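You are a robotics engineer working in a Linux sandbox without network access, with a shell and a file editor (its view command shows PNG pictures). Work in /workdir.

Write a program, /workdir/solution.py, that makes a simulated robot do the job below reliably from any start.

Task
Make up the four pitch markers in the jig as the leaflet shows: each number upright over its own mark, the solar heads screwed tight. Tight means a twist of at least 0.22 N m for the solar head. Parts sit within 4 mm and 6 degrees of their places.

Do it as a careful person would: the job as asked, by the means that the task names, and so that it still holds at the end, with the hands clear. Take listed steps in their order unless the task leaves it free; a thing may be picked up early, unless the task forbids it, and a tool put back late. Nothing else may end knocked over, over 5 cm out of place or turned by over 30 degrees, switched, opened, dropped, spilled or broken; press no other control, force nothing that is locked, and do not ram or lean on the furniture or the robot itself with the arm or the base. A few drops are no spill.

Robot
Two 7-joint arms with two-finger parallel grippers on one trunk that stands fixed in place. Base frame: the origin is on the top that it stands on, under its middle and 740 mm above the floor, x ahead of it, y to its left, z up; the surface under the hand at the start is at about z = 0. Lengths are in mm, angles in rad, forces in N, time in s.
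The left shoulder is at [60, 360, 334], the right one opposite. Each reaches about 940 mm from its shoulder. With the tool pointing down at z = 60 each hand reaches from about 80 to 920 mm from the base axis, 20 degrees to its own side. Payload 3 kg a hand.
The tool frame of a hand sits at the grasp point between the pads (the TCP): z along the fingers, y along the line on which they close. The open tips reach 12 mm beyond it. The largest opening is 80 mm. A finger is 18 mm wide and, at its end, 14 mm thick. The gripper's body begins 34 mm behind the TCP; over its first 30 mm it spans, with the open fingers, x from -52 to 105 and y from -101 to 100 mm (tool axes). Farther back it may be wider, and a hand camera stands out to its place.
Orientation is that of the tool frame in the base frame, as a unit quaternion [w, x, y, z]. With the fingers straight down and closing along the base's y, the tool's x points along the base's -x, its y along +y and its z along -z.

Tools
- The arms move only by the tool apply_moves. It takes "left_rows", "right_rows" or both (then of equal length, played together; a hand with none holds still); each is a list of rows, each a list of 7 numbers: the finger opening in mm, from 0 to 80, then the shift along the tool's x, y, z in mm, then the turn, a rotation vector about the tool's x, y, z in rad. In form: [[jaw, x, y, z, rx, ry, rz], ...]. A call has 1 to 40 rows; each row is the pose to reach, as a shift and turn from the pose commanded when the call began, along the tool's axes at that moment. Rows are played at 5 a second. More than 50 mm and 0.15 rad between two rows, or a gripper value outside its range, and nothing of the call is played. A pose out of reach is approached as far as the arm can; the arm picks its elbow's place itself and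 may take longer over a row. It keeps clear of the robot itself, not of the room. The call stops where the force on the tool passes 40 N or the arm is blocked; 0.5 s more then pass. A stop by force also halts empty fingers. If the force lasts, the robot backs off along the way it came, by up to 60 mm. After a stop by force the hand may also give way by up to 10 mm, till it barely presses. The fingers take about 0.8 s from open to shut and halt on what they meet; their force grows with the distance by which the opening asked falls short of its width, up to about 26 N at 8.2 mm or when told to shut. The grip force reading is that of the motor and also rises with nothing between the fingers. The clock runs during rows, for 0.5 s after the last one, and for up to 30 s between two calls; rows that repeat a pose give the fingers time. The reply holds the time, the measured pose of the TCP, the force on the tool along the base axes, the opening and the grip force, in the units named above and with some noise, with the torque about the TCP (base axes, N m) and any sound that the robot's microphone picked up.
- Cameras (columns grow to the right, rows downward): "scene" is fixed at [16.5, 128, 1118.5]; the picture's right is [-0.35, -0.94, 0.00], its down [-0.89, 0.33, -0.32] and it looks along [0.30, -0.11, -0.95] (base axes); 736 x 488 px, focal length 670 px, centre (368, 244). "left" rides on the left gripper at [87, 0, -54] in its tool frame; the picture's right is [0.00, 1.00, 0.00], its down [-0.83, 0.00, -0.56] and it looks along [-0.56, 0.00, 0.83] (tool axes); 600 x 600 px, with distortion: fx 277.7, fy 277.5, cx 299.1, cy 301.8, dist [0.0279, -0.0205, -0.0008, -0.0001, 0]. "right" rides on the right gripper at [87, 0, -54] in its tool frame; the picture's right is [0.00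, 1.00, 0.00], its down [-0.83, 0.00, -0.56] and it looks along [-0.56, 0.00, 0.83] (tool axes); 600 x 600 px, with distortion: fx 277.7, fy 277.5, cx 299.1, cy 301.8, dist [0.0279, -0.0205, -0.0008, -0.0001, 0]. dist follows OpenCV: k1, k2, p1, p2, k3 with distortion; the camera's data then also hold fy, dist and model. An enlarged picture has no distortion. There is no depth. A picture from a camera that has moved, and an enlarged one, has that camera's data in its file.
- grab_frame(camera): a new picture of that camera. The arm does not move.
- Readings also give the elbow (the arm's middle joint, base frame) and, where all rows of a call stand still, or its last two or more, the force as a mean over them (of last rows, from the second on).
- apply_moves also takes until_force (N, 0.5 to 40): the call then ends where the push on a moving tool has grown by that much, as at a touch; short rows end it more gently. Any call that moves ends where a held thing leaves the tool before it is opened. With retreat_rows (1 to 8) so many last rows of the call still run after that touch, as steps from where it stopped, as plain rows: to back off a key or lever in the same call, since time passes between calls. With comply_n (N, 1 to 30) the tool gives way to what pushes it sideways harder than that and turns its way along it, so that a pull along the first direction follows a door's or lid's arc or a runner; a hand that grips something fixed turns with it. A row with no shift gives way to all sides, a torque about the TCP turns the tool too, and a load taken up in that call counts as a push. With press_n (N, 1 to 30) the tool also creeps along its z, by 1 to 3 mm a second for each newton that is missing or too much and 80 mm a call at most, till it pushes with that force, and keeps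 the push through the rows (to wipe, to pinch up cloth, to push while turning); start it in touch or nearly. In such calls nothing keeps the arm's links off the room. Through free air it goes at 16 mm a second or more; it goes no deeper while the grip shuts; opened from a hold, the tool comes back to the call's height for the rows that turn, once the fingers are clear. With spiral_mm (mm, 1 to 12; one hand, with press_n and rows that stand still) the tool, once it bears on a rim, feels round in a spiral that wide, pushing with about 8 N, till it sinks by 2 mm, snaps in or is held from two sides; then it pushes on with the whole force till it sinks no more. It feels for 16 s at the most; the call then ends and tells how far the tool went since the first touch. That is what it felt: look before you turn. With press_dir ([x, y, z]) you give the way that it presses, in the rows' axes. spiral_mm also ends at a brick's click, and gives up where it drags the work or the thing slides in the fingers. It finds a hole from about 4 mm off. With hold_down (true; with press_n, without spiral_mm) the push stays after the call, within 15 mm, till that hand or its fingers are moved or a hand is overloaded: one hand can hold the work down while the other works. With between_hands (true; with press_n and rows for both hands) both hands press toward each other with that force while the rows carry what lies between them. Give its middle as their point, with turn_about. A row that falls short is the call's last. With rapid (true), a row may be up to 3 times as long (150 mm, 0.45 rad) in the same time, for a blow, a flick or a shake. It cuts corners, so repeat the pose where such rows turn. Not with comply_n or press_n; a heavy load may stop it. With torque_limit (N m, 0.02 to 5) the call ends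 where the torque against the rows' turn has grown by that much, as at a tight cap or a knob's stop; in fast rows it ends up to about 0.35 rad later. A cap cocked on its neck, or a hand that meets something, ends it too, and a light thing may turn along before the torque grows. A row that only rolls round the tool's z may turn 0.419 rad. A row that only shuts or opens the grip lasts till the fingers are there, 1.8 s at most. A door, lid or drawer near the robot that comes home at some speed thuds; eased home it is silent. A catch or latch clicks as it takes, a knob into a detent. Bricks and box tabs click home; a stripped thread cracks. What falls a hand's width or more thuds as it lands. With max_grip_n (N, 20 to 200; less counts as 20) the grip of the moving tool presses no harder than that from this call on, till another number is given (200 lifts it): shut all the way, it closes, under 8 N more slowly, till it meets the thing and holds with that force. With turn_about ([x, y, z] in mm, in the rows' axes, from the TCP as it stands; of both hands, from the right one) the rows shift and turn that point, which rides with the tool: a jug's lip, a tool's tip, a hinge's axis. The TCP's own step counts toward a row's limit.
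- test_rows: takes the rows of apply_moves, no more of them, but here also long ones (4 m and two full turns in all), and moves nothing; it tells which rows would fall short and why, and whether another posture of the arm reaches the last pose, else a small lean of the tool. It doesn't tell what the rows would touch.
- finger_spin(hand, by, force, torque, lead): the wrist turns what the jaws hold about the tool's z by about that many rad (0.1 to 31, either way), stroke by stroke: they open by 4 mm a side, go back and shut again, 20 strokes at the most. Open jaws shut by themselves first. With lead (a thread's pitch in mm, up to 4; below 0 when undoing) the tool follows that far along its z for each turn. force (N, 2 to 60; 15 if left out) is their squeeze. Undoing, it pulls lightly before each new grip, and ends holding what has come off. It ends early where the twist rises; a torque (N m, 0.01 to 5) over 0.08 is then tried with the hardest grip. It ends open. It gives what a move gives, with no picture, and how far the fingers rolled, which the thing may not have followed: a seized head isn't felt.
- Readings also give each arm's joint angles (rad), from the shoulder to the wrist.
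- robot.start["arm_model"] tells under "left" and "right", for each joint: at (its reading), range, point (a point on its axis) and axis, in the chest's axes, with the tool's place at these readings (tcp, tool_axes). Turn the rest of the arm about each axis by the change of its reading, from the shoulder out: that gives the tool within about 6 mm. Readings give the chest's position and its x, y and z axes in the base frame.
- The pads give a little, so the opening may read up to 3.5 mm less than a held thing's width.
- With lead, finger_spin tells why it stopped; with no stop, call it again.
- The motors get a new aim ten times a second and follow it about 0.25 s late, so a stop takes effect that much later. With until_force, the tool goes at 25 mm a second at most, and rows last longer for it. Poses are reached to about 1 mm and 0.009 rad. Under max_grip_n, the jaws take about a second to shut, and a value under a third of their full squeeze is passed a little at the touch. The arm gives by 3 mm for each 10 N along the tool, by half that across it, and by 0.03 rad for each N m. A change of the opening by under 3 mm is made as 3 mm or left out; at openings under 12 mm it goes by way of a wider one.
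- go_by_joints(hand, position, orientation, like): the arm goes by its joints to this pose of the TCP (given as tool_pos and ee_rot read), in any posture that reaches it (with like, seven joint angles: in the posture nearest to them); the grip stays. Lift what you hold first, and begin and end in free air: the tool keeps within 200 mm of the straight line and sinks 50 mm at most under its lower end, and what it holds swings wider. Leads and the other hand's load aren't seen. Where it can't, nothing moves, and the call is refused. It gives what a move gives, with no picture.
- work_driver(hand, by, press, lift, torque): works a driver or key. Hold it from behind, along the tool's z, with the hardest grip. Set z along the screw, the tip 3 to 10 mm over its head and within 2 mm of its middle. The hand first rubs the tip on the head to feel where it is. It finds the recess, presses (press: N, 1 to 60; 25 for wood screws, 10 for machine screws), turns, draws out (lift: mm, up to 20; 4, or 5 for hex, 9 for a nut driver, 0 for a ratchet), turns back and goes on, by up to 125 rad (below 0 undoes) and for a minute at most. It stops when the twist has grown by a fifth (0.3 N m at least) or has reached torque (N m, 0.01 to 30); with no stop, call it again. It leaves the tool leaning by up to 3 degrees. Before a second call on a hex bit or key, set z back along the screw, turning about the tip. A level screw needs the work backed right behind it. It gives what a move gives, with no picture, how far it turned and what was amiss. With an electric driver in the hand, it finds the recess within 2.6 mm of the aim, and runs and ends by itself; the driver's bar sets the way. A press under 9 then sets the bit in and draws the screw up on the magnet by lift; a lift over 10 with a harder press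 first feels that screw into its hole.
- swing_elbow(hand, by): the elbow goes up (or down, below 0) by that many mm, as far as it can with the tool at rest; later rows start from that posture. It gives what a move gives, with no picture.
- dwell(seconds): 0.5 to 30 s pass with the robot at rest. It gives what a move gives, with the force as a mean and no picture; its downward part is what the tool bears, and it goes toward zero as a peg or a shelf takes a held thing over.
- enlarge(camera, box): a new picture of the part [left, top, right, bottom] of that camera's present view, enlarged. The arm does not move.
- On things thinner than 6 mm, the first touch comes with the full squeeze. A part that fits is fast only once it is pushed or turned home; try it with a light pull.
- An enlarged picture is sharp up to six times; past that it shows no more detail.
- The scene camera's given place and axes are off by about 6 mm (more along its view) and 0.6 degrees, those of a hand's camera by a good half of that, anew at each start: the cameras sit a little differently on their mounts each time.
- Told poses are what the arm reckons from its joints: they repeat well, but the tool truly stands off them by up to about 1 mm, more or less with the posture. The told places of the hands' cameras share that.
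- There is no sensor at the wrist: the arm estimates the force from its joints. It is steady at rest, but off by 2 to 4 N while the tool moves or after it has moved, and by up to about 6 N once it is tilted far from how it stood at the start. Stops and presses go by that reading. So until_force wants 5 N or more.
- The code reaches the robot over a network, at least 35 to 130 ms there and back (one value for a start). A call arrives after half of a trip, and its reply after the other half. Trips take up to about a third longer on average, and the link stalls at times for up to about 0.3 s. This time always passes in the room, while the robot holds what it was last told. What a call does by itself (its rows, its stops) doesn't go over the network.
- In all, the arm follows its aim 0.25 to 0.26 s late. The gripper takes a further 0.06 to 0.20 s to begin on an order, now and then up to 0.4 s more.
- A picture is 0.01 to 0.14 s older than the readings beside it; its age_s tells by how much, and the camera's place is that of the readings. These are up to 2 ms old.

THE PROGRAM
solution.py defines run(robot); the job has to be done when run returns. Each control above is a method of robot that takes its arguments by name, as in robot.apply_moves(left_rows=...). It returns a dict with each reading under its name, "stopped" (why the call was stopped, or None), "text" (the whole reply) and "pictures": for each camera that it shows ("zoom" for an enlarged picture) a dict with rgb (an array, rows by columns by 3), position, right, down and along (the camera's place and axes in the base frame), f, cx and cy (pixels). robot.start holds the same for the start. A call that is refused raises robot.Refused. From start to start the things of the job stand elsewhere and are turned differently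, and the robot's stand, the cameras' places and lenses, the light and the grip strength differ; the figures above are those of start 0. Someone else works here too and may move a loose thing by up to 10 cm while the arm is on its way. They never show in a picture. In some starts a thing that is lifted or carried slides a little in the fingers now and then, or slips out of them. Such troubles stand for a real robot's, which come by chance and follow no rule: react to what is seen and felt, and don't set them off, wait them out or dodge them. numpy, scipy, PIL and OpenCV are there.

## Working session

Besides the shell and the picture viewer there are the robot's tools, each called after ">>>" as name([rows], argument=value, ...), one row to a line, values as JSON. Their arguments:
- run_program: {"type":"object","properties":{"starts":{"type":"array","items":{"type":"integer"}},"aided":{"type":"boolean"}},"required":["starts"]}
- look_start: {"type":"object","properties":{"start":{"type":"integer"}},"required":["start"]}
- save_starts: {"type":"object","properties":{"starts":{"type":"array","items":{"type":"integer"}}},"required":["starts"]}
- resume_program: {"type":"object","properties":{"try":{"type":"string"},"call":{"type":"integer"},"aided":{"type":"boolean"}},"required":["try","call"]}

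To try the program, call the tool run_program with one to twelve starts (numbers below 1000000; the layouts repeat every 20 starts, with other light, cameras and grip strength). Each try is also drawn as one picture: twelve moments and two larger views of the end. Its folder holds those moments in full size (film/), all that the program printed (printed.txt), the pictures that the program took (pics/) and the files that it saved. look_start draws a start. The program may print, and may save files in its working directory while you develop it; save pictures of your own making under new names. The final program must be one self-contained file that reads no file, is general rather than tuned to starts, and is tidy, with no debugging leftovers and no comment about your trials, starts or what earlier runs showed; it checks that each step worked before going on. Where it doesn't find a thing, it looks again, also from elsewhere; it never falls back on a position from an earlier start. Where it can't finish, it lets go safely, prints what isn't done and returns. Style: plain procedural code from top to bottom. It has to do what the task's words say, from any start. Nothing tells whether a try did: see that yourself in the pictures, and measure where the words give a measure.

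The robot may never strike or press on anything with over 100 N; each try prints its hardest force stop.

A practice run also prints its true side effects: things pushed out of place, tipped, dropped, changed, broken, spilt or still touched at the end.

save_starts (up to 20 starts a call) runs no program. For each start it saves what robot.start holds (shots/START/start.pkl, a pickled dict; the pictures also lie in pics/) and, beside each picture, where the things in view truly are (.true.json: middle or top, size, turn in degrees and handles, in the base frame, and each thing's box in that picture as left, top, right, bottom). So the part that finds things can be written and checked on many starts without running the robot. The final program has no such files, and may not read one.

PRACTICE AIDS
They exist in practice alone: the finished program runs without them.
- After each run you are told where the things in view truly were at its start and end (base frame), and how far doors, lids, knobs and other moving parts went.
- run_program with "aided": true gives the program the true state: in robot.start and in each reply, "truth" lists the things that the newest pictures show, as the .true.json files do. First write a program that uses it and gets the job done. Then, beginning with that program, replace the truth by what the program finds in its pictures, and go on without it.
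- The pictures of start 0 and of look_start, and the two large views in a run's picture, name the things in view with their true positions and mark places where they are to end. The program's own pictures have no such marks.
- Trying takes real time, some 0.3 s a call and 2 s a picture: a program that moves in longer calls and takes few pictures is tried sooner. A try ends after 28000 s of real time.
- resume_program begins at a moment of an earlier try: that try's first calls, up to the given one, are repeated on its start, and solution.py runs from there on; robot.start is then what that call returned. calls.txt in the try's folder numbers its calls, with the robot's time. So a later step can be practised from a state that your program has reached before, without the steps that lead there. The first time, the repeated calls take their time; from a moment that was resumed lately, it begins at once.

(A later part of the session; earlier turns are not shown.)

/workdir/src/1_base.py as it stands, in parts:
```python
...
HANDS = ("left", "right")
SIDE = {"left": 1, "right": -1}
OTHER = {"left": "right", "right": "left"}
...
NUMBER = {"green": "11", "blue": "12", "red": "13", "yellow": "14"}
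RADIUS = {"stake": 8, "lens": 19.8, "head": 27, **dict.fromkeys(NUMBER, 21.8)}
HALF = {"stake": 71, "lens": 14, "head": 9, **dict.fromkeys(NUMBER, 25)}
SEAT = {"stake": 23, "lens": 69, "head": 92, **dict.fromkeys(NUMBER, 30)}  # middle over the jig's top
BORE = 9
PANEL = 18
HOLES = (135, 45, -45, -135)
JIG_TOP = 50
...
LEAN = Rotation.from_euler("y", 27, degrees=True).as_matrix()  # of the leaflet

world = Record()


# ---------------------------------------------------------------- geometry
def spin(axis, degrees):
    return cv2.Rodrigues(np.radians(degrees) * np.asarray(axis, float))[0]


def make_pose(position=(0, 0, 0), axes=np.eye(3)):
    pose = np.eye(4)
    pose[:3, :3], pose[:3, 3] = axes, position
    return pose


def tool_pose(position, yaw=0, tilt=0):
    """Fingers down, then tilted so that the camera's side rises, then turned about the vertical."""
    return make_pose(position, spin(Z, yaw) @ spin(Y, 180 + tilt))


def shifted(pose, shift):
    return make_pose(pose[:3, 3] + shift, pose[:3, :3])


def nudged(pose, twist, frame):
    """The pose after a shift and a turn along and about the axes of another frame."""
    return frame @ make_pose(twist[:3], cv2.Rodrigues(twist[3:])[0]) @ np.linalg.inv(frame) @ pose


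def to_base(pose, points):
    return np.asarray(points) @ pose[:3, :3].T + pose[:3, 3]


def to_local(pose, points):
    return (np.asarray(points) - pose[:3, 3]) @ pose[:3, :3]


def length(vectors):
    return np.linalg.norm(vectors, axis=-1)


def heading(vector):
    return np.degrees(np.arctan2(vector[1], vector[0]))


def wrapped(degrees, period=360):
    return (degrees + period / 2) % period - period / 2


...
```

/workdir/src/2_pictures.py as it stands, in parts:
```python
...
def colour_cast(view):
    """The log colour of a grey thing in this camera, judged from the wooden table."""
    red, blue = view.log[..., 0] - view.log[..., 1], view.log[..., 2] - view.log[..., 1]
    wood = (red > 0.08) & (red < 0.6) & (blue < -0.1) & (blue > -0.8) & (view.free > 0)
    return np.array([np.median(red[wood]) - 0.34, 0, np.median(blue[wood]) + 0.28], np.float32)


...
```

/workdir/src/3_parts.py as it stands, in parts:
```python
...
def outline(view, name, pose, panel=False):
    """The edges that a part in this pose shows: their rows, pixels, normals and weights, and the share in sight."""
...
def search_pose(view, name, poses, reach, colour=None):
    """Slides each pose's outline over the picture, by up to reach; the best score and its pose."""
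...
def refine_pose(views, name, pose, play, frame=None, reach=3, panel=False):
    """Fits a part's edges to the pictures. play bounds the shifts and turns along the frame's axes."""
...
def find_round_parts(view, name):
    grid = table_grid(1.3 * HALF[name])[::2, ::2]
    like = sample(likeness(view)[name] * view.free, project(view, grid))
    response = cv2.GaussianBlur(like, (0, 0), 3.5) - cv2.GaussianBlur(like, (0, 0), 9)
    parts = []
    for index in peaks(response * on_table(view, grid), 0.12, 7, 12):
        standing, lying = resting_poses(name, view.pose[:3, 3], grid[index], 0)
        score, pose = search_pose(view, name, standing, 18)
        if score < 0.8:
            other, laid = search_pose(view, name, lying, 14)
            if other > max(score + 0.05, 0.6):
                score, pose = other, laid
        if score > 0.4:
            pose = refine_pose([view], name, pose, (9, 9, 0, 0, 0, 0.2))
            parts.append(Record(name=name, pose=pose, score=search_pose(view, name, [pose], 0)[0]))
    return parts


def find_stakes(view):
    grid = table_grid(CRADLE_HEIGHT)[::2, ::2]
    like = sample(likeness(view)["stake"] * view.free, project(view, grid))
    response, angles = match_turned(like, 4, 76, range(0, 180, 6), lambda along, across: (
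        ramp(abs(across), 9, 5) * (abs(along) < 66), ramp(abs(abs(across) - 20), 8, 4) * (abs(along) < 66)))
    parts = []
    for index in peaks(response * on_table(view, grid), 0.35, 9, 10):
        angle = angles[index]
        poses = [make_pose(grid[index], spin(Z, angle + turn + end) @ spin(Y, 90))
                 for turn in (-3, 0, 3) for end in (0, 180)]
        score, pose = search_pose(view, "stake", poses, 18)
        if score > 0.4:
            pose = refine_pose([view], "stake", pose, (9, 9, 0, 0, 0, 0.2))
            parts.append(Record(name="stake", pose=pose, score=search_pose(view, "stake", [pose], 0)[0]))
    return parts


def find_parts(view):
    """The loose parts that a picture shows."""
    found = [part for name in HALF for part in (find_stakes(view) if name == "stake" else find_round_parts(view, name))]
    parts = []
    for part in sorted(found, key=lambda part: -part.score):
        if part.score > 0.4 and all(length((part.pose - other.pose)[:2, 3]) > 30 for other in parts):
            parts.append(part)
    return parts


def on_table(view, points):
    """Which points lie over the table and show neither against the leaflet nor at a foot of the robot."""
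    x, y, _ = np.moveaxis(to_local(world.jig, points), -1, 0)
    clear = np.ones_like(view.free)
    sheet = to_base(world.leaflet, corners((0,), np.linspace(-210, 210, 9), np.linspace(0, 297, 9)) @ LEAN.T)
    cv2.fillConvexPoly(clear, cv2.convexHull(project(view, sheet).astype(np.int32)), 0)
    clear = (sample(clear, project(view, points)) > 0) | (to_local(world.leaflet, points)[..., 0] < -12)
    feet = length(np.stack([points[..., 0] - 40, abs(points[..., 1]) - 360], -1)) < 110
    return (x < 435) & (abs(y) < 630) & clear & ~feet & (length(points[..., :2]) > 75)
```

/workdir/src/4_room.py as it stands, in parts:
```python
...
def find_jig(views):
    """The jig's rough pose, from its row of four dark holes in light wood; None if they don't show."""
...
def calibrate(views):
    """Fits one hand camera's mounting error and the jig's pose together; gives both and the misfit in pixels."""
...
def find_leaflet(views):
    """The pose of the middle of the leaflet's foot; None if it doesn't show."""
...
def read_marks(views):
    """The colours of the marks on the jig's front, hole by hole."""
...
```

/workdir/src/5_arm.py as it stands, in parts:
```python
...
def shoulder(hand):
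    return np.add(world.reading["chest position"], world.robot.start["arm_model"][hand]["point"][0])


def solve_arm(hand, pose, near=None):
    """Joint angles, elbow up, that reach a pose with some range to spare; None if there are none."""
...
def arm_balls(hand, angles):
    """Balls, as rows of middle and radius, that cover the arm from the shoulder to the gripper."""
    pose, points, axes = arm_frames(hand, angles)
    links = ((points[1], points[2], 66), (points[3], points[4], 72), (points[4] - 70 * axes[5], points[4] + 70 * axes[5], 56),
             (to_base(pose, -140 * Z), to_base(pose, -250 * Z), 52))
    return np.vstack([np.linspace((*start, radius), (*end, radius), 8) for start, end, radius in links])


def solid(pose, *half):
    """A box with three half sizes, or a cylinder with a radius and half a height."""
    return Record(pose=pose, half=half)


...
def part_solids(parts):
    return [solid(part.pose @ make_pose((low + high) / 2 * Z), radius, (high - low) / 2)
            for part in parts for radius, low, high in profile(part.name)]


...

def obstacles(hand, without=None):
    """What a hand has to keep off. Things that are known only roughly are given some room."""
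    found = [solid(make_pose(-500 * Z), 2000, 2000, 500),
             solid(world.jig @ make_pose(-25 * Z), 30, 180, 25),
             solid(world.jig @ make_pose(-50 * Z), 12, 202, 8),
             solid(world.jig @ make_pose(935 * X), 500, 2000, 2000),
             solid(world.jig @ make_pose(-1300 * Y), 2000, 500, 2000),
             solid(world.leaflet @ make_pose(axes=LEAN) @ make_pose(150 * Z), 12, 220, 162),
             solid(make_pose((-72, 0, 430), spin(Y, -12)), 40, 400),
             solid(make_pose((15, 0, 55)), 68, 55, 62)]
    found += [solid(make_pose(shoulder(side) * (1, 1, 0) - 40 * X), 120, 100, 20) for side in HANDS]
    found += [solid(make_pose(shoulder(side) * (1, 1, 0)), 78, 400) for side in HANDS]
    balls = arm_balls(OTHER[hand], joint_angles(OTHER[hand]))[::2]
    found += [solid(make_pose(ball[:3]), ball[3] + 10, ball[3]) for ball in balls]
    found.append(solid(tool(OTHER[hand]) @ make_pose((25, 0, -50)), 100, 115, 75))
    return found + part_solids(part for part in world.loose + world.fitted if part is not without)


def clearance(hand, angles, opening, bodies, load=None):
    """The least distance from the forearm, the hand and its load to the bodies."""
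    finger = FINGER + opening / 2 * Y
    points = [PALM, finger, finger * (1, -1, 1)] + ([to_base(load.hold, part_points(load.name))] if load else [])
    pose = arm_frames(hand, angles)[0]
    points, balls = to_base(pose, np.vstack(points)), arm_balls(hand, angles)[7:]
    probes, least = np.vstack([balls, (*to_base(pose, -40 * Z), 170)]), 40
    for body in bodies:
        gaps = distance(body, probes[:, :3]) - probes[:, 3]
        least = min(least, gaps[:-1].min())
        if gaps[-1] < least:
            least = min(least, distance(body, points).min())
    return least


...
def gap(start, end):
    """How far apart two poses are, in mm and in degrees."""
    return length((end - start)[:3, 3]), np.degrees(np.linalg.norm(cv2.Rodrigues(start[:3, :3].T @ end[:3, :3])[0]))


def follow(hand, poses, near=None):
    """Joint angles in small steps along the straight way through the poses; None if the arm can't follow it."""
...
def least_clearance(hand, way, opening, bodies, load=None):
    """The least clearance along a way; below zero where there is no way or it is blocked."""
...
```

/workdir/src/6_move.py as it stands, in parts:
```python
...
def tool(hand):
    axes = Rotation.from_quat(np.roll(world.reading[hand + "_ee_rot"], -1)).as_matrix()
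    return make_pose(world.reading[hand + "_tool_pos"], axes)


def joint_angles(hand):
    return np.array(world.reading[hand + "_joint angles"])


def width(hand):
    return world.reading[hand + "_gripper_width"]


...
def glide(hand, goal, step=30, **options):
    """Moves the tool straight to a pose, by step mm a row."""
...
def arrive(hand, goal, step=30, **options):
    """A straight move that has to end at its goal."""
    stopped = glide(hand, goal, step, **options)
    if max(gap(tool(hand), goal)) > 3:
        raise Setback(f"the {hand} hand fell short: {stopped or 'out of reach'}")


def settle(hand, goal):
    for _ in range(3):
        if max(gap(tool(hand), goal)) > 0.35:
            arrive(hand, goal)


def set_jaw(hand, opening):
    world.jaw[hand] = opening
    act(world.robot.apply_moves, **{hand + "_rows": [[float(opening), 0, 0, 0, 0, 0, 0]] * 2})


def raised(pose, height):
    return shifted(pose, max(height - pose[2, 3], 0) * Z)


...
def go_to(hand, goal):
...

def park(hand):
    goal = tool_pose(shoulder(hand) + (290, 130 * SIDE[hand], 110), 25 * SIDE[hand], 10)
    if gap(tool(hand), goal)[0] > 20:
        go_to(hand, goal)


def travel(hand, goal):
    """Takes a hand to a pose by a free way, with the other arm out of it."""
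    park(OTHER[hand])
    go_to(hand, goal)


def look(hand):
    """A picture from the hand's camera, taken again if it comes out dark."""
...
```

View /workdir/v/a.png

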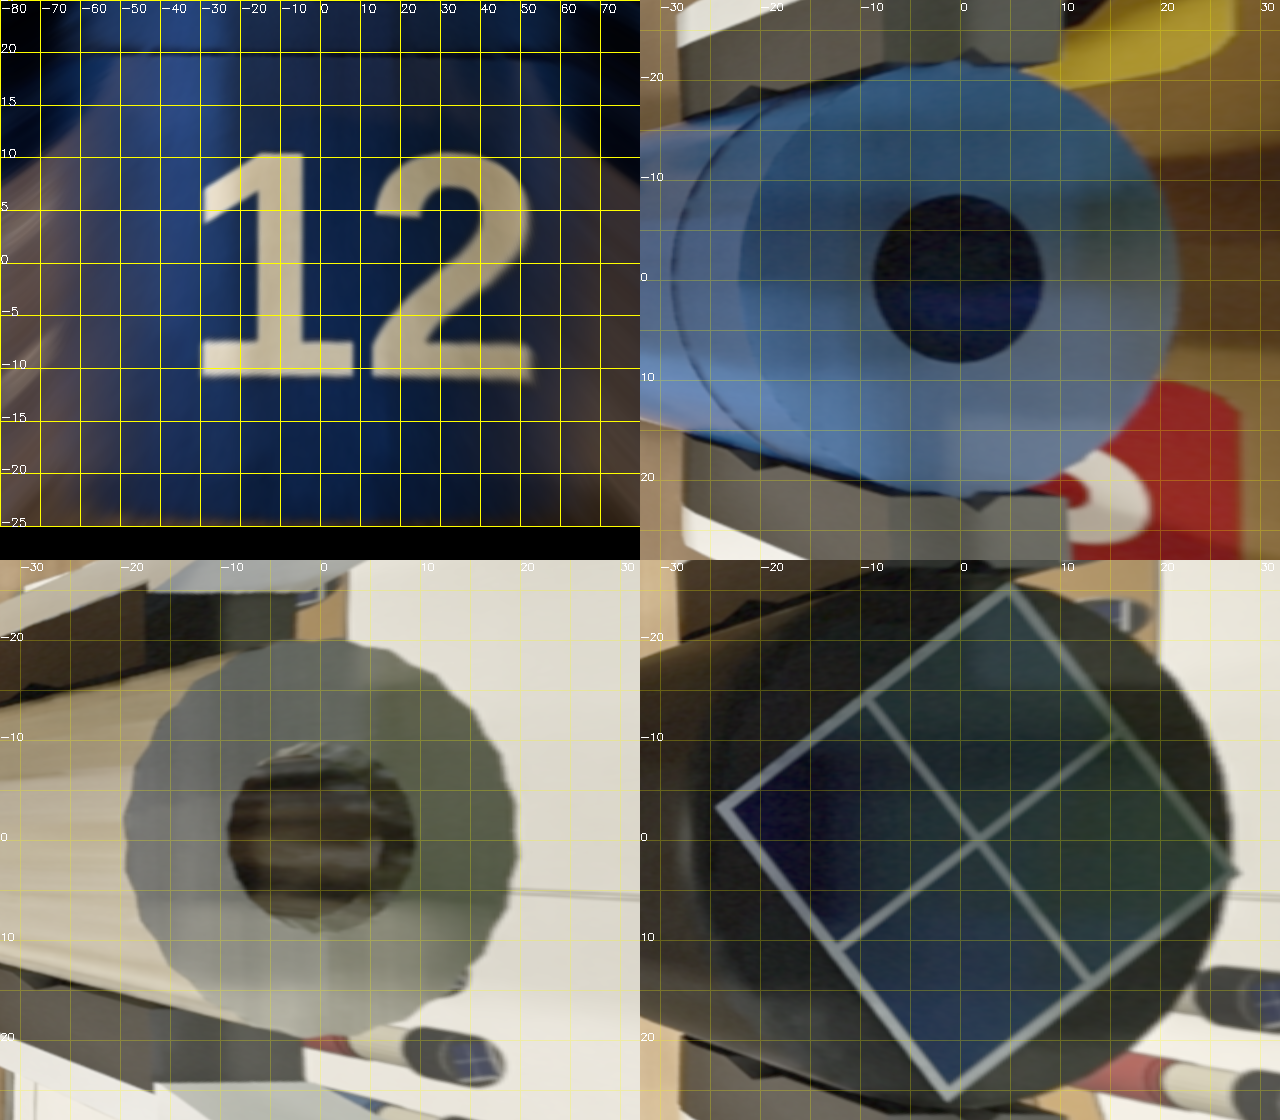

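```bash
cd /workdir && python3 - <<'EOF'
import re
p='src/1_base.py';s=open(p).read()
s=s.replace('''BORE = 9
PANEL = 18
''','''STAKE = ((2, -71, -64), (7, -64, -23), (19, -23, -18), (8, -18, 60), (4, 60, 71))  # radius, from, to
BORE = 8.7
PANEL = 18.5
''').replace('''
world = Record()
''','''LEVERS = np.array([700, 700, 500, 600, 300, 300, 130])  # mm that the hand moves for each rad of a joint

world = Record()


class Setback(Exception):
    """A step that didn't work and may be tried again."""


def title(name):
    return f"sleeve {NUMBER[name]}" if name in NUMBER else name
''')
open(p,'w').write(s)
p='src/5_arm.py';s=open(p).read()
a=s.index('def obstacles');b=s.index('def clearance')
s=s[:a]+'''def fixtures():
    """The table, the robot's own feet and camera pole, and, once found, the jig, the walls and the leaflet."""
    found = [solid(make_pose(-500 * Z), 2000, 2000, 500), solid(make_pose((15, 0, 55)), 68, 55, 62),
             solid(make_pose((-72, 0, 430), spin(Y, -12)), 40, 400)]
    for foot in (shoulder(hand) * (1, 1, 0) for hand in HANDS):
        found += [solid(make_pose(foot - 70 * X), 90, 100, 20), solid(make_pose(foot), 78, 400)]
    if world.jig is not None:
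        blocks = ((-25 * Z, 30, 180, 25), (-50 * Z, 12, 202, 8), (935 * X, 500, 2000, 2000), (-1300 * Y, 2000, 500, 2000))
        found += [solid(world.jig @ make_pose(middle), *half) for middle, *half in blocks]
    if world.leaflet is not None:
        found.append(solid(world.leaflet @ make_pose(axes=LEAN) @ make_pose(150 * Z), 10, 218, 160))
    return found


def obstacles(hand, without=None):
    """All that a hand has to keep off, the table first."""
    other = OTHER[hand]
    arm = [solid(make_pose(ball[:3]), ball[3] + 10, ball[3]) for ball in arm_balls(other, joint_angles(other))[::2]]
    arm.append(solid(tool(other) @ make_pose((25, 0, -50)), 100, 115, 75))
    return fixtures() + arm + part_solids(part for part in world.loose + world.fitted if part is not without)


'''+s[b:]
open(p,'w').write(s)
EOF
cat > src/7_survey.py <<'EOF'
# ---------------------------------------------------------------- looking round

def aimed_at(point, reach, yaw, tilt):
    """The tool pose that has a point in the middle of the hand camera's picture, so far from the lens."""
    return tool_pose(point, yaw, tilt) @ make_pose(-np.add((87, 0, -54), reach * np.array([-0.56, 0, 0.83])))


def bearing(hand, point):
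    return heading(point - shoulder(hand))


def hands_for(point):
    """Both hands, the one that reaches the point more easily first."""
    return sorted(HANDS, key=lambda hand: abs(length((point - shoulder(hand))[:2]) - 450))


def look_from(choices):
    """A picture from the first of the hands and poses that can be taken up; None if none can."""
    for hand, pose in choices:
        if least_clearance(hand, follow(hand, [pose]), 80, obstacles(hand)) > 20:
            try:
                travel(hand, pose)
                return look(hand)
            except Setback as setback:
                print(setback)
    return None


def look_down_on(point, reach, turn=0):
    point = np.array(point, float)
    return look_from((hand, aimed_at(point, reach, yaw + turn, tilt)) for tilt in (30, 15, 0)
                     for hand in hands_for(point) for yaw in (0, bearing(hand, point), bearing(hand, point) + 180))


def lookouts(middle):
    """Points all over the table to look down on, in one sweep."""
    return [(x, middle + y, 0) for k, y in enumerate(range(-500, 501, 250)) for x in (180, 400, 600)[::(-1) ** k]]


def note_parts(view):
    """Brings the list of loose parts up to date from a picture."""
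    if view is None:
        return
    found = find_parts(view)

    def still_there(part):
        if any(length((part.pose - other.pose)[:2, 3]) < 32 for other in found):
            return False
        ray = view.pose[:3, 3] - part.pose[:3, 3]
        plain = ray[2] > 0.7 * length(ray) and outline(view, part.name, part.pose)[3].sum() > 0.95
        return not plain or search_pose(view, part.name, [part.pose], 10)[0] > 0.25

    world.loose = found + [part for part in world.loose if still_there(part)]


def calibrate_camera(hand):
    """Finds the hand camera's mounting error and the jig's exact pose, from pictures all round the jig."""
    row = to_base(world.jig, np.outer((90, 45, 0, -45, -90), Y))
    point = min(row, key=lambda point: abs(length((point - shoulder(hand))[:2]) - 480))
    views = []
    for attempt in range(3):
        ahead = bearing(hand, point) + 10 * attempt
        sights = [(340, 0)] + [(210, ahead + SIDE[hand] * turn) for turn in (85, 0, -90, -175)]
        for reach, yaw in sights:
            view = look_from((hand, aimed_at(point, reach + more, yaw, tilt)) for more in (0, 60) for tilt in (0, 15, 30))
            views += [view] if view else []
        mount, jig, misfit = calibrate(views)
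        if len(views) > 2 and misfit < 1:
            world.mount[hand], world.jig = mount, jig
            world.jig_for[hand] = jig
            return views
    raise Setback(f"the {hand} camera's pictures of the jig don't agree")


def survey():
    """Finds the jig, the leaflet and the loose parts; gives the colours of the jig's marks."""
    views = []
    for count, point in enumerate([(430, 330, 0), (430, -330, 0), (430, 0, 0)] + lookouts(0), 1):
        view = look_down_on(point, 480)
        if view:
            world.cast.setdefault(view.hand, colour_cast(view))
            views.append(view)
        if count >= 3 and world.jig is None:
            world.jig = find_jig(views)
        if world.jig is not None:
            world.leaflet = find_leaflet(views)
        if world.leaflet is not None:
            break
    else:
        raise Setback("the jig and the leaflet don't show")
    close = calibrate_camera("right") + calibrate_camera("left")
    for view in views:
        view.pose = nudged(view.told, world.mount[view.hand], view.told)
    leaflet = find_leaflet(views)
    world.leaflet = world.leaflet if leaflet is None else leaflet
    for view in views + close:
        note_parts(view)
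    return read_marks(close)


def seek(name):
    """The loose parts of this name; looks for them, from more and more places, while none is known."""
    places = [(point, 420, 0) for point in lookouts(world.jig[1, 3])]
    places += [(point, 280, turn) for turn in (90, -90) for point in lookouts(world.jig[1, 3])]
    for place in places:
        parts = [part for part in world.loose if part.name == name]
        if parts:
            return parts
        note_parts(look_down_on(*place))
    raise Setback(f"no {title(name)} is to be found")


EOF
cat > src/8_handle.py <<'EOF'
# ---------------------------------------------------------------- picking and placing

def seat_pose(hand, name, hole, yaw=0):
    return world.jig_for[hand] @ make_pose((0, hole, SEAT[name]), spin(Z, yaw))


def seats(hand, name, hole):
    """The poses in which a part may go into its marker."""
    return [seat_pose(hand, name, hole, yaw) for yaw in range(0, 360, 90 if name == "stake" else 15)]


def opening_for(name):
    return 2 * RADIUS[name] + 14


def grips(part):
    """Groups of tool poses that take hold of a part, the best group first."""
    middle, axis = part.pose[:3, 3], part.pose[:3, 2]
    if abs(axis[2]) > 0.7:
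        spot = middle + (HALF[part.name] - 4.5) * Z
        for tilt in (0, 15, -15, 30, 42):
            yield [tool_pose(spot + abs(tilt) / 15 * Z, yaw, tilt) for yaw in range(0, 360, 15)]
    else:
        spot = middle + 22 * axis
        yield [tool_pose(spot, heading(axis), 42) @ make_pose(-2.5 * Z)]


def awkwardness(hand, pose):
    """A small cost for a hand that is turned far from its arm, stretched out or drawn in."""
    turn = wrapped(heading(pose[:3, 1]) - 90 - bearing(hand, pose[:3, 3]))
    return abs(turn) / 60 + abs(length((pose[:3, 3] - shoulder(hand))[:2]) - 450) / 100


def plan_delivery(hand, load, goals, without=None):
    """How to bring the load to one of the goals: that goal, and how far over it the hand has to let go."""
    bodies, options = obstacles(hand, without), []
    for goal in goals:
        low = goal @ np.linalg.inv(load.hold)
        options.append((abs(wrapped(heading(low[:3, 1]) - heading(world.jig[:3, 1]))), goal, low))
    options = [option for option in sorted(options, key=lambda option: option[0])]
    for drop in (0, 4, 8, 12, 16, 20):
        for _, goal, low in options:
            release = shifted(low, drop * Z)
            for poses in ([release], [above(load, goal), release, release @ make_pose(-50 * Z)]):
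                if least_clearance(hand, follow(hand, poses), opening_for(load.name), bodies) < 1.5:
                    break
            else:
                return goal, drop
    return None


def above(load, goal):
    """The tool pose that holds the load clear over its goal, in line with it."""
    clear = 15 if load.name == "stake" else SEAT["stake"] + HALF["stake"] + 12
    return raised(goal, JIG_TOP + clear + HALF[load.name]) @ np.linalg.inv(load.hold)


def plan_grip(part, hole):
    """A hand and a tool pose that take hold of the part so that it can go on to its seat; None if there are none."""
    for group in grips(part):
        options = []
        for hand in HANDS:
            table, *bodies = obstacles(hand, part)
            for pose in group:
                way = follow(hand, [pose, shifted(pose, 70 * Z)])
                room = least_clearance(hand, way and way[::2], opening_for(part.name), bodies)
                if room > 1 and clearance(hand, way[0], opening_for(part.name), [table]) > 0.5:
                    options.append((awkwardness(hand, pose) - min(room, 14), hand, pose))
        for _, hand, pose in sorted(options, key=lambda option: option[0]):
            load = Record(name=part.name, hold=np.linalg.inv(pose) @ part.pose)
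            if plan_delivery(hand, load, seats(hand, part.name, hole), part):
                return hand, pose
    return None


def pick(name, hole):
    """Takes up a part of this name; gives the hand that holds it."""
    for part in sorted(seek(name), key=lambda part: -part.score):
        plan = plan_grip(part, hole)
        if plan:
            break
    else:
        raise Setback(f"no {title(name)} can be reached")
    for _ in range(6):
        hand, pose = plan
        if max(gap(tool(hand), shifted(pose, 70 * Z))) > 3:
            travel(hand, shifted(pose, 70 * Z))
        if width(hand) < 75:
            set_jaw(hand, 80)
        view = look(hand)
        note_parts(view)
        near = [other for other in world.loose if other.name == name and other.view is view
                and length((other.pose - part.pose)[:2, 3]) < 125]
        if not near:
            world.loose = [other for other in world.loose if other is not part]
            note_parts(look_down_on(part.pose[:3, 3], 300))
            raise Setback(f"the {title(name)} isn't where it was")
        seen = min(near, key=lambda other: length((other.pose - part.pose)[:2, 3]))
        moved, part = length((seen.pose - part.pose)[:2, 3]), seen
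        if moved < 6:
            break
        plan = plan_grip(part, hole)
        if not plan:
            raise Setback(f"the {title(name)} can't be reached")
    else:
        raise Setback(f"the {title(name)} doesn't keep still")
    pose = min((other for group in grips(part) for other in group), key=lambda other: sum(gap(pose, other)))
    world.jaw[hand] = opening_for(name)
    arrive(hand, shifted(pose, 32 * Z), 15)
    arrive(hand, pose, 5, until_force=10)
    settle(hand, pose)
    set_jaw(hand, 0)
    world.loose = [other for other in world.loose if other is not part]
    if abs(width(hand) + 1 - 2 * RADIUS[name]) > 3.5:
        set_jaw(hand, opening_for(name))
        world.lost = pose[:3, 3]
        raise Setback(f"the fingers didn't close on the {title(name)}")
    world.load[hand] = Record(name=name, hold=np.linalg.inv(tool(hand)) @ part.pose)
    arrive(hand, shifted(pose, 70 * Z), 15)
    return hand


def check_hold(hand):
    """Measures how the load sits in the fingers now."""
    load, view = world.load[hand], look(hand)
    pose = refine_pose([view], load.name, tool(hand) @ load.hold, (3, 0.5, 3, 0.005, 0.1, 0.005), tool(hand))
    load.seen = np.linalg.inv(tool(hand)) @ pose


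def place(hand, hole):
    """Puts the hand's load into or onto the marker in this hole, and lets go."""
    load = world.load[hand]
    plan = plan_delivery(hand, load, seats(hand, load.name, hole))
    if not plan:
        raise Setback(f"the {title(load.name)} can't be brought to its place")
    goal, drop = plan
    travel(hand, above(load, goal))
    check_hold(hand)
    settle(hand, above(load, goal))
    release = shifted(goal @ np.linalg.inv(load.hold), drop * Z)
    glide(hand, release, 4, until_force=8)
    if tool(hand)[2, 3] > release[2, 3] + (7 if load.name == "head" else 3):
        raise Setback(f"the {title(load.name)} doesn't go home")
    world.load[hand] = None
    set_jaw(hand, opening_for(load.name))
    world.fitted.append(Record(name=load.name, hole=hole, pose=goal))
    if load.name == "head":
        for _ in range(3):
            if act(world.robot.finger_spin, hand=hand, by=31, lead=1.25, torque=0.35):
                break
    glide(hand, tool(hand) @ make_pose(-50 * Z), 15)
    set_jaw(hand, 80)
    look(hand)


EOF
cat > src/9_run.py <<'EOF'
# ---------------------------------------------------------------- the job

def fit(name, hole):
    for _ in range(4):
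        try:
            if world.lost is not None:
                spot, world.lost = world.lost, None
                note_parts(look_down_on(spot, 350))
            held = [hand for hand in HANDS if world.load[hand]]
            place(held[0] if held else pick(name, hole), hole)
            return
        except Setback as setback:
            print(setback)
    raise Setback(f"the {title(name)} couldn't be fitted")


def run(robot):
    vars(world).update(robot=robot, reading=dict(robot.start), jig=None, leaflet=None, lost=None, loose=[], fitted=[],
                       jig_for={}, cast={}, mount={hand: np.zeros(6) for hand in HANDS},
                       load=dict.fromkeys(HANDS), jaw=dict.fromkeys(HANDS, 80))
    try:
        colours = survey()
        for names in (["stake"] * 4, colours, ["lens"] * 4, ["head"] * 4):
            for name, hole in zip(names, HOLES):
                fit(name, hole)
    except Setback as setback:
        print(setback)
    for hand in HANDS:
        park(hand)
EOF
cat > src/debug.txt <<'EOF'


# ================= practice harness
import pickle as _pk, sys as _sys, time as _time, traceback as _tb, builtins as _bi
_log=open('log.txt','w');_views=[];_T={'t':None}
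def _L(*a):
    _log.write(f"[{_T.get('n',0)} {world.reading.get('time_s',0):.0f}s] "+' '.join(str(np.round(x,2).tolist()) if isinstance(x,(np.ndarray,float,np.floating)) else str(x) for x in a)+'\n');_log.flush()
def print(*a):
    _L('PRINT',*a);_bi.print(*a)
def _nm(t): return t['name'].split()[0] if 'sleeve' in t['name'] else t['name'].split()[-1]
def _near(name,p):
    c=[t for t in _T['t'] or [] if _nm(t)==name]
    return min(c,key=lambda t:length(t['centre']-p)) if c else None
class _Robot:
    def __init__(s,r): s._r=r;s.start=r.start;s.Refused=r.Refused
    def __getattr__(s,k):
        f=getattr(s._r,k)
        def g(**a):
            _T['n']=_T.get('n',0)+1
            who='/'.join(x.name for x in _tb.extract_stack()[:-1] if x.name not in('act','g','run','_run','<module>','fit','w','main'))[-60:]
            try: r=f(**a)
            except s.Refused as e:
                _L('REFUSED',k,who,e);raise
            if r.get('truth'): _T['t']=r['truth']
            h=a.get('hand') or ('left' if 'left_rows' in a else 'right' if 'right_rows' in a else None)
            if h and h+'_tool_pos' in r:
                ex={x:v for x,v in r.items() if not x.startswith(('left_','right_','chest','time','text','truth','pictures')) and v}
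                ld=world.load[h];t=ld and _near(ld.name,np.array(r[h+'_tool_pos']));held=''
                if t:
                    tp=make_pose(r[h+'_tool_pos'],Rotation.from_quat(np.roll(r[h+'_ee_rot'],-1)).as_matrix())
                    held=f"held {(to_local(tp,t['centre'])-ld.hold[:3,3]).round(1).tolist()} tilt {t['tilt']}"
                _L(' ',k[:5],who,h[0],r[h+'_tool_pos'],'F',r[h+'_wrist_force'],'w',r[h+'_gripper_width'],held,ex or '')
            return r
        return g
def _wrap(name,after):
    f=globals()[name]
    def w(*a,**k):
        t=_time.process_time();r=f(*a,**k);after(r,_time.process_time()-t,*a);return r
    globals()[name]=w
def _mv(v,dt,picture,hand,tl,opening):
    who=[x.name for x in _tb.extract_stack()]
    pic={k:x for k,x in picture.items() if k!='rgb'};pic['jpg']=cv2.imencode('.jpg',np.asarray(picture['rgb'],np.uint8),[1,95])[1]
    _pk.dump(dict(n=_T['n'],pic=pic,hand=hand,tool=tl,opening=opening,who=who,truth=_T['t'],step=_T.get('step'),world={k:x for k,x in vars(world).items() if k in('jig','leaflet','mount','cast','fitted','load','jig_for')}),open('views.pkl','ab'))
_wrap('make_view',_mv)
_wrap('calibrate',lambda r,dt,v:_L('CAL',v[0].hand,len(v),r[0][:3],np.degrees(r[0][3:]),r[1][:3,3],heading(r[1][:3,0]),r[2]))
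def _fp(r,dt,v):
    out=[]
    for p in r:
        t=_near(p.name,p.pose[:3,3]);e=length(t['centre']-p.pose[:3,3]) if t else -1
        out.append(f"{p.name}{'' if abs(p.pose[2,2])>.7 or p.name=='stake' else '(L)'}:{p.score:.2f}"+(f"/{e:.1f}" if 0<=e<12 else f"@{p.pose[0,3]:.0f},{p.pose[1,3]:.0f}"+('FALSE' if _T['t'] else '')))
    _L('  SEE',dt,*out)
_wrap('find_parts',_fp)
_wrap('plan_grip',lambda r,dt,p,*a:_L('GRIP',p.name,p.pose[:3,3],p.pose[:3,2],r and (r[0],round(heading(r[1][:3,1])-90),round(float(r[1][2,0]),2)),dt))
_fit=fit
def fit(*a):
    _T['step']=a;_L('STEP',*a)
    _pk.dump({k:([Record(**{x:y for x,y in vars(p).items() if x!='view'},view=None) for p in x] if k=='loose' else x) for k,x in vars(world).items() if k not in('robot','reading')},open(f"state{_T['n']}.pkl",'wb'))
    _fit(*a);p=seat_pose('left',*a[:2])[:3,3];t=_near(a[0],p)
    _L('DONE',*a,t and ((t['centre']-p).round(1).tolist(),t['yaw'],t['tilt']))
_run=run
def run(robot):
    _run(_Robot(robot));_L('END',_time.process_time())
EOF
cat > build.sh <<'EOF'
cd /workdir; cat src/*.py > solution.py
[ "$1" ] && cat src/debug.txt >> solution.py
[ "$2" ] && cat $2 >> solution.py
python3 -m py_compile solution.py && wc -l solution.py
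EOF
chmod +x build.sh
python3 - <<'EOF'
p='/workdir/src/3_parts.py';s=open(p).read()
s=s.replace("score=search_pose(view, name, [pose], 0)[0]))","view=view, score=search_pose(view, name, [pose], 0)[0]))").replace('score=search_pose(view, "stake", [pose], 0)[0]))','view=view, score=search_pose(view, "stake", [pose], 0)[0]))')
s=s.replace("key=lambda part: -part.score):\n        if part.score > 0.4","key=lambda part: -part.score - 0.2 * (part.name in NUMBER)):\n        if part.score > 0.6")
s=s.replace("    return (x < 435) & (abs(y) < 630) & clear & ~feet & (length(points[..., :2]) > 75)","""    rays = view.pose[:3, 3] - points
    steep = rays[..., 2] > 0.45 * length(rays)
    return (x < 435) & (abs(y) < 630) & clear & steep & ~feet & (length(points[..., :2]) > 75)""")
open(p,'w').write(s)
EOF
./build.sh debug
```

```text
1147 solution.py
```

>>> run_program(starts=[0], aided=true)

```text
start 0: the program crashed; ended at 33 s after 26 calls; force stops 0; side effects: none; picture: runs/010_start0/film.png
truly, at the start (base frame, mm): marker stake middle [377.0, 381.0, 28.0], turned -53.0 degrees; green number sleeve middle [532.0, 0.0, 25.0], turned 60.0 degrees; marker lens middle [323.0, -391.0, 14.0], turned -91.0 degrees; marker stake middle [407.0, 341.0, 28.0], turned -53.0 degrees; blue number sleeve middle [293.0, -103.0, 25.0], turned -79.0 degrees; marker lens middle [468.0, -73.0, 14.0], turned 126.0 degrees; marker stake middle [437.0, 301.0, 28.0], turned -53.0 degrees; red number sleeve middle [322.0, -519.0, 25.0], turned 80.0 degrees; marker lens middle [229.0, -315.0, 14.0], turned -81.0 degrees; marker stake middle [468.0, 261.0, 28.0], turned -53.0 degrees; yellow number sleeve middle [155.0, 221.0, 25.0], turned -131.0 degrees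; marker lens middle [573.0, -239.0, 14.0], turned 72.0 degrees; solar head middle [276.0, -199.0, 9.0], turned 90.0 degrees; solar head middle [452.0, -211.0, 9.0], turned -128.0 degrees; solar head middle [428.0, -326.0, 9.0], turned 99.0 degrees; solar head middle [514.0, -392.0, 9.0], turned 24.0 degrees
truly, at the end (base frame, mm): marker stake middle [377.0, 381.0, 28.0], turned -53.0 degrees; green number sleeve middle [532.0, 0.0, 25.0], turned 60.0 degrees; marker lens middle [323.0, -391.0, 14.0], turned -91.0 degrees; marker stake middle [407.0, 341.0, 28.0], turned -53.0 degrees; blue number sleeve middle [293.0, -103.0, 25.0], turned -79.0 degrees; marker lens middle [468.0, -73.0, 14.0], turned 126.0 degrees; marker stake middle [437.0, 301.0, 28.0], turned -53.0 degrees; red number sleeve middle [322.0, -519.0, 25.0], turned 80.0 degrees; marker lens middle [229.0, -315.0, 14.0], turned -81.0 degrees; marker stake middle [468.0, 261.0, 28.0], turned -53.0 degrees; yellow number sleeve middle [155.0, 221.0, 25.0], turned -131.0 degrees; marker lens middle [573.0, -239.0, 14.0], turned 72.0 degrees; solar head middle [276.0, -199.0, 9.0], turned 90.0 degrees; solar head middle [452.0, -211.0, 9.0], turned -128.0 degrees; solar head middle [428.0, -326.0, 9.0], turned 99.0 degrees; solar head middle [514.0, -392.0, 9.0], turned 24.0 degrees
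Traceback (most recent call last):
  File "solution.py", line 1147, in run
    _run(_Robot(robot));_L('END',_time.process_time())
    ~~~~^^^^^^^^^^^^^^^
  File "solution.py", line 1078, in run
    colours = survey()
  File "solution.py", line 880, in survey
    close = calibrate_camera("right") + calibrate_camera("left")
                                        ~~~~~~~~~~~~~~~~^^^^^^^^
  File "solution.py", line 856, in calibrate_camera
    mount, jig, misfit = calibrate(views)
                         ~~~~~~~~~^^^^^^^
  File "solution.py", line 1123, in w
    t=_time.process_time();r=f(*a,**k);after(r,_time.process_time()-t,*a);return r
                                       ~~~~~^^^^^^^^^^^^^^^^^^^^^^^^^^^^^
  File "solution.py", line 1130, in <lambda>
    _wrap('calibrate',lambda r,dt,v:_L('CAL',v[0].hand,len(v),r[0][:3],np.degrees(r[0][3:]),r[1][:3,3],heading(r[1][:3,0]),r[2]))
                                             ~^^^
IndexError: list index out of range
```

```bash
cd /workdir && wc -l src/*; ls runs/010_start0; cut -c1-220 runs/010_start0/log.txt; tail -4 runs/010_start0/calls.txt
```

```text
   93 src/1_base.py
  128 src/2_pictures.py
  197 src/3_parts.py
   92 src/4_room.py
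  158 src/5_arm.py
  121 src/6_move.py
  112 src/7_survey.py
  155 src/8_handle.py
   29 src/9_run.py
   62 src/debug.txt
 1147 total
calls.txt
film
film.png
log.txt
pics
printed.txt
solution.py
views.pkl
[1 0s]   go_by in/_run_code/survey/look_down_on/look_from/travel/park/go_to r [349.2, -490.4, 444.0] F [0.2, -0.6, -0.5] w 80.0  
[2 2s]   go_by as_main/_run_code/survey/look_down_on/look_from/travel/go_to l [444.5, 330.0, 389.2] F [1.2, 0.9, 0.7] w 80.0  
[5 5s]   go_by in/_run_code/survey/look_down_on/look_from/travel/park/go_to l [349.9, 490.8, 443.6] F [-0.8, 0.2, 1.4] w 80.0  
[6 7s]   go_by as_main/_run_code/survey/look_down_on/look_from/travel/go_to r [444.7, -329.8, 388.9] F [0.7, -1.1, -1.0] w 80.0  
[9 10s]   go_by as_main/_run_code/survey/look_down_on/look_from/travel/go_to r [443.9, 0.9, 389.1] F [0.2, -1.2, -0.8] w 80.0  
[12 13s]   go_by ain/_run_code/survey/calibrate_camera/look_from/travel/go_to r [268.2, -16.1, 277.8] F [0.4, 1.0, -0.3] w 80.0  
[15 17s]   go_by ain/_run_code/survey/calibrate_camera/look_from/travel/go_to r [347.4, 3.0, 170.3] F [-1.8, -0.9, -0.8] w 80.0  
[18 20s]   go_by ain/_run_code/survey/calibrate_camera/look_from/travel/go_to r [351.8, -38.6, 170.3] F [-0.1, 0.9, -0.8] w 80.0  
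[21 24s]   go_by ain/_run_code/survey/calibrate_camera/look_from/travel/go_to r [394.4, -36.9, 170.2] F [-0.5, -0.1, -0.3] w 80.0  
[24 28s]   go_by ain/_run_code/survey/calibrate_camera/look_from/travel/go_to r [394.3, 4.5, 169.9] F [0.2, 0.2, -0.1] w 80.0  
[26 33s] CAL right 5 [-1.87, -1.93, 6.07] [-0.39, 0.04, -0.03] [374.33, -19.15, 50.02] 0.24 0.26
23 28.7 s grab_frame
24 31.4 s go_by_joints
25 32.6 s dwell
26 32.7 s grab_frame
```

```bash
cd /workdir && cat > ed.py <<'EOF'
import glob
def rep(old,new,count=1):
    hits=[p for p in glob.glob('/workdir/src/*') if old in open(p).read()]
    assert len(hits)==1,(old,hits)
    s=open(hits[0]).read();assert count==0 or s.count(old)==count,(old,s.count(old))
    open(hits[0],'w').write(s.replace(old,new))
def fn(name,new):
    """replace a whole top-level function"""
    import re
    for p in glob.glob('/workdir/src/*.py'):
        s=open(p).read();m=re.search(r'^def '+name+r'\(.*?(?=^\S|\Z)',s,re.S|re.M)
        if m:
            open(p,'w').write(s[:m.start()]+(new.strip('\n')+('\n\n\n' if not(p.endswith('9_run.py') and m.end()==len(s)) else '\n') if new.strip() else '')+s[m.end():]);return
    assert 0,name
EOF
python3 - <<'EOF'
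from ed import *
fn('obstacles','''
def parked(hand):
    return tool_pose(shoulder(hand) + (290, 130 * SIDE[hand], 110), 25 * SIDE[hand], 10)


def obstacles(hand, without=None):
    """All that a hand has to keep off while the other one is parked, the table first."""
    other = OTHER[hand]
    balls = arm_balls(other, solve_arm(other, parked(other)))[::2]
    arm = [solid(make_pose(ball[:3]), ball[3] + 10, ball[3]) for ball in balls]
    arm.append(solid(parked(other) @ make_pose((25, 0, -50)), 100, 115, 75))
    return fixtures() + arm + part_solids(part for part in world.loose + world.fitted if part is not without)
''')
fn('park','''
def park(hand):
    if gap(tool(hand), parked(hand))[0] > 20:
        go_to(hand, parked(hand))
''')
rep('''        ahead = bearing(hand, point) + 10 * attempt
        sights = [(340, 0)] + [(210, ahead + SIDE[hand] * turn) for turn in (85, 0, -90, -175)]
        for reach, yaw in sights:
            view = look_from((hand, aimed_at(point, reach + more, yaw, tilt)) for more in (0, 60) for tilt in (0, 15, 30))
''','''        for along, reach, turn in ((0, 340, None), (0, 210, 85), (100, 190, None), (-100, 190, None), (0, 210, -90), (0, 210, -175)):
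            point = to_base(world.jig, along * Y)
            yaw = 10 * attempt + (0 if turn is None else bearing(hand, point) + SIDE[hand] * turn)
            view = look_from((hand, aimed_at(point, reach + more, yaw, tilt)) for more in (0, 60) for tilt in (0, 15, 30))
''')
rep('''    row = to_base(world.jig, np.outer((90, 45, 0, -45, -90), Y))
    point = min(row, key=lambda point: abs(length((point - shoulder(hand))[:2]) - 480))
''','')
rep("'w','main')","'w','main','_run_code','_run_module_as_main')")
EOF
./build.sh debug
```

```text
1149 solution.py
```

>>> run_program(starts=[0], aided=true)

```text
start 0: the program ran to its end; ended at 175 s after 98 calls; force stops 0; side effects: none; picture: runs/011_start0/film.png
truly, at the start (base frame, mm): marker stake middle [377.0, 381.0, 28.0], turned -53.0 degrees; green number sleeve middle [532.0, 0.0, 25.0], turned 60.0 degrees; marker lens middle [323.0, -391.0, 14.0], turned -91.0 degrees; marker stake middle [407.0, 341.0, 28.0], turned -53.0 degrees; blue number sleeve middle [293.0, -103.0, 25.0], turned -79.0 degrees; marker lens middle [468.0, -73.0, 14.0], turned 126.0 degrees; marker stake middle [437.0, 301.0, 28.0], turned -53.0 degrees; red number sleeve middle [322.0, -519.0, 25.0], turned 80.0 degrees; marker lens middle [229.0, -315.0, 14.0], turned -81.0 degrees; marker stake middle [468.0, 261.0, 28.0], turned -53.0 degrees; yellow number sleeve middle [155.0, 221.0, 25.0], turned -131.0 degrees; marker lens middle [573.0, -239.0, 14.0], turned 72.0 degrees; solar head middle [276.0, -199.0, 9.0], turned 90.0 degrees; solar head middle [452.0, -211.0, 9.0], turned -128.0 degrees; solar head middle [428.0, -326.0, 9.0], turned 99.0 degrees; solar head middle [514.0, -392.0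, 9.0], turned 24.0 degrees
truly, at the end (base frame, mm): marker stake middle [377.0, 381.0, 28.0], turned -53.0 degrees; green number sleeve middle [532.0, 0.0, 25.0], turned 60.0 degrees; marker lens middle [323.0, -391.0, 14.0], turned -91.0 degrees; marker stake middle [374.0, 115.0, 73.0], turned 180.0 degrees; blue number sleeve middle [293.0, -103.0, 25.0], turned -79.0 degrees; marker lens middle [468.0, -73.0, 14.0], turned 126.0 degrees; marker stake middle [437.0, 301.0, 28.0], turned -53.0 degrees; red number sleeve middle [322.0, -519.0, 25.0], turned 80.0 degrees; marker lens middle [229.0, -315.0, 14.0], turned -81.0 degrees; marker stake middle [374.0, 25.0, 73.0], turned 90.0 degrees; yellow number sleeve middle [155.0, 221.0, 25.0], turned -131.0 degrees; marker lens middle [573.0, -239.0, 14.0], turned 72.0 degrees; solar head middle [276.0, -199.0, 9.0], turned 90.0 degrees; solar head middle [452.0, -211.0, 9.0], turned -128.0 degrees; solar head middle [428.0, -326.0, 9.0], turned 99.0 degrees; solar head middle [514.0, -392.0, 9.0], turned 24.0 degrees
no stake can be reached
no stake can be reached
no stake can be reached
no stake can be reached
the stake couldn't be fitted
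```

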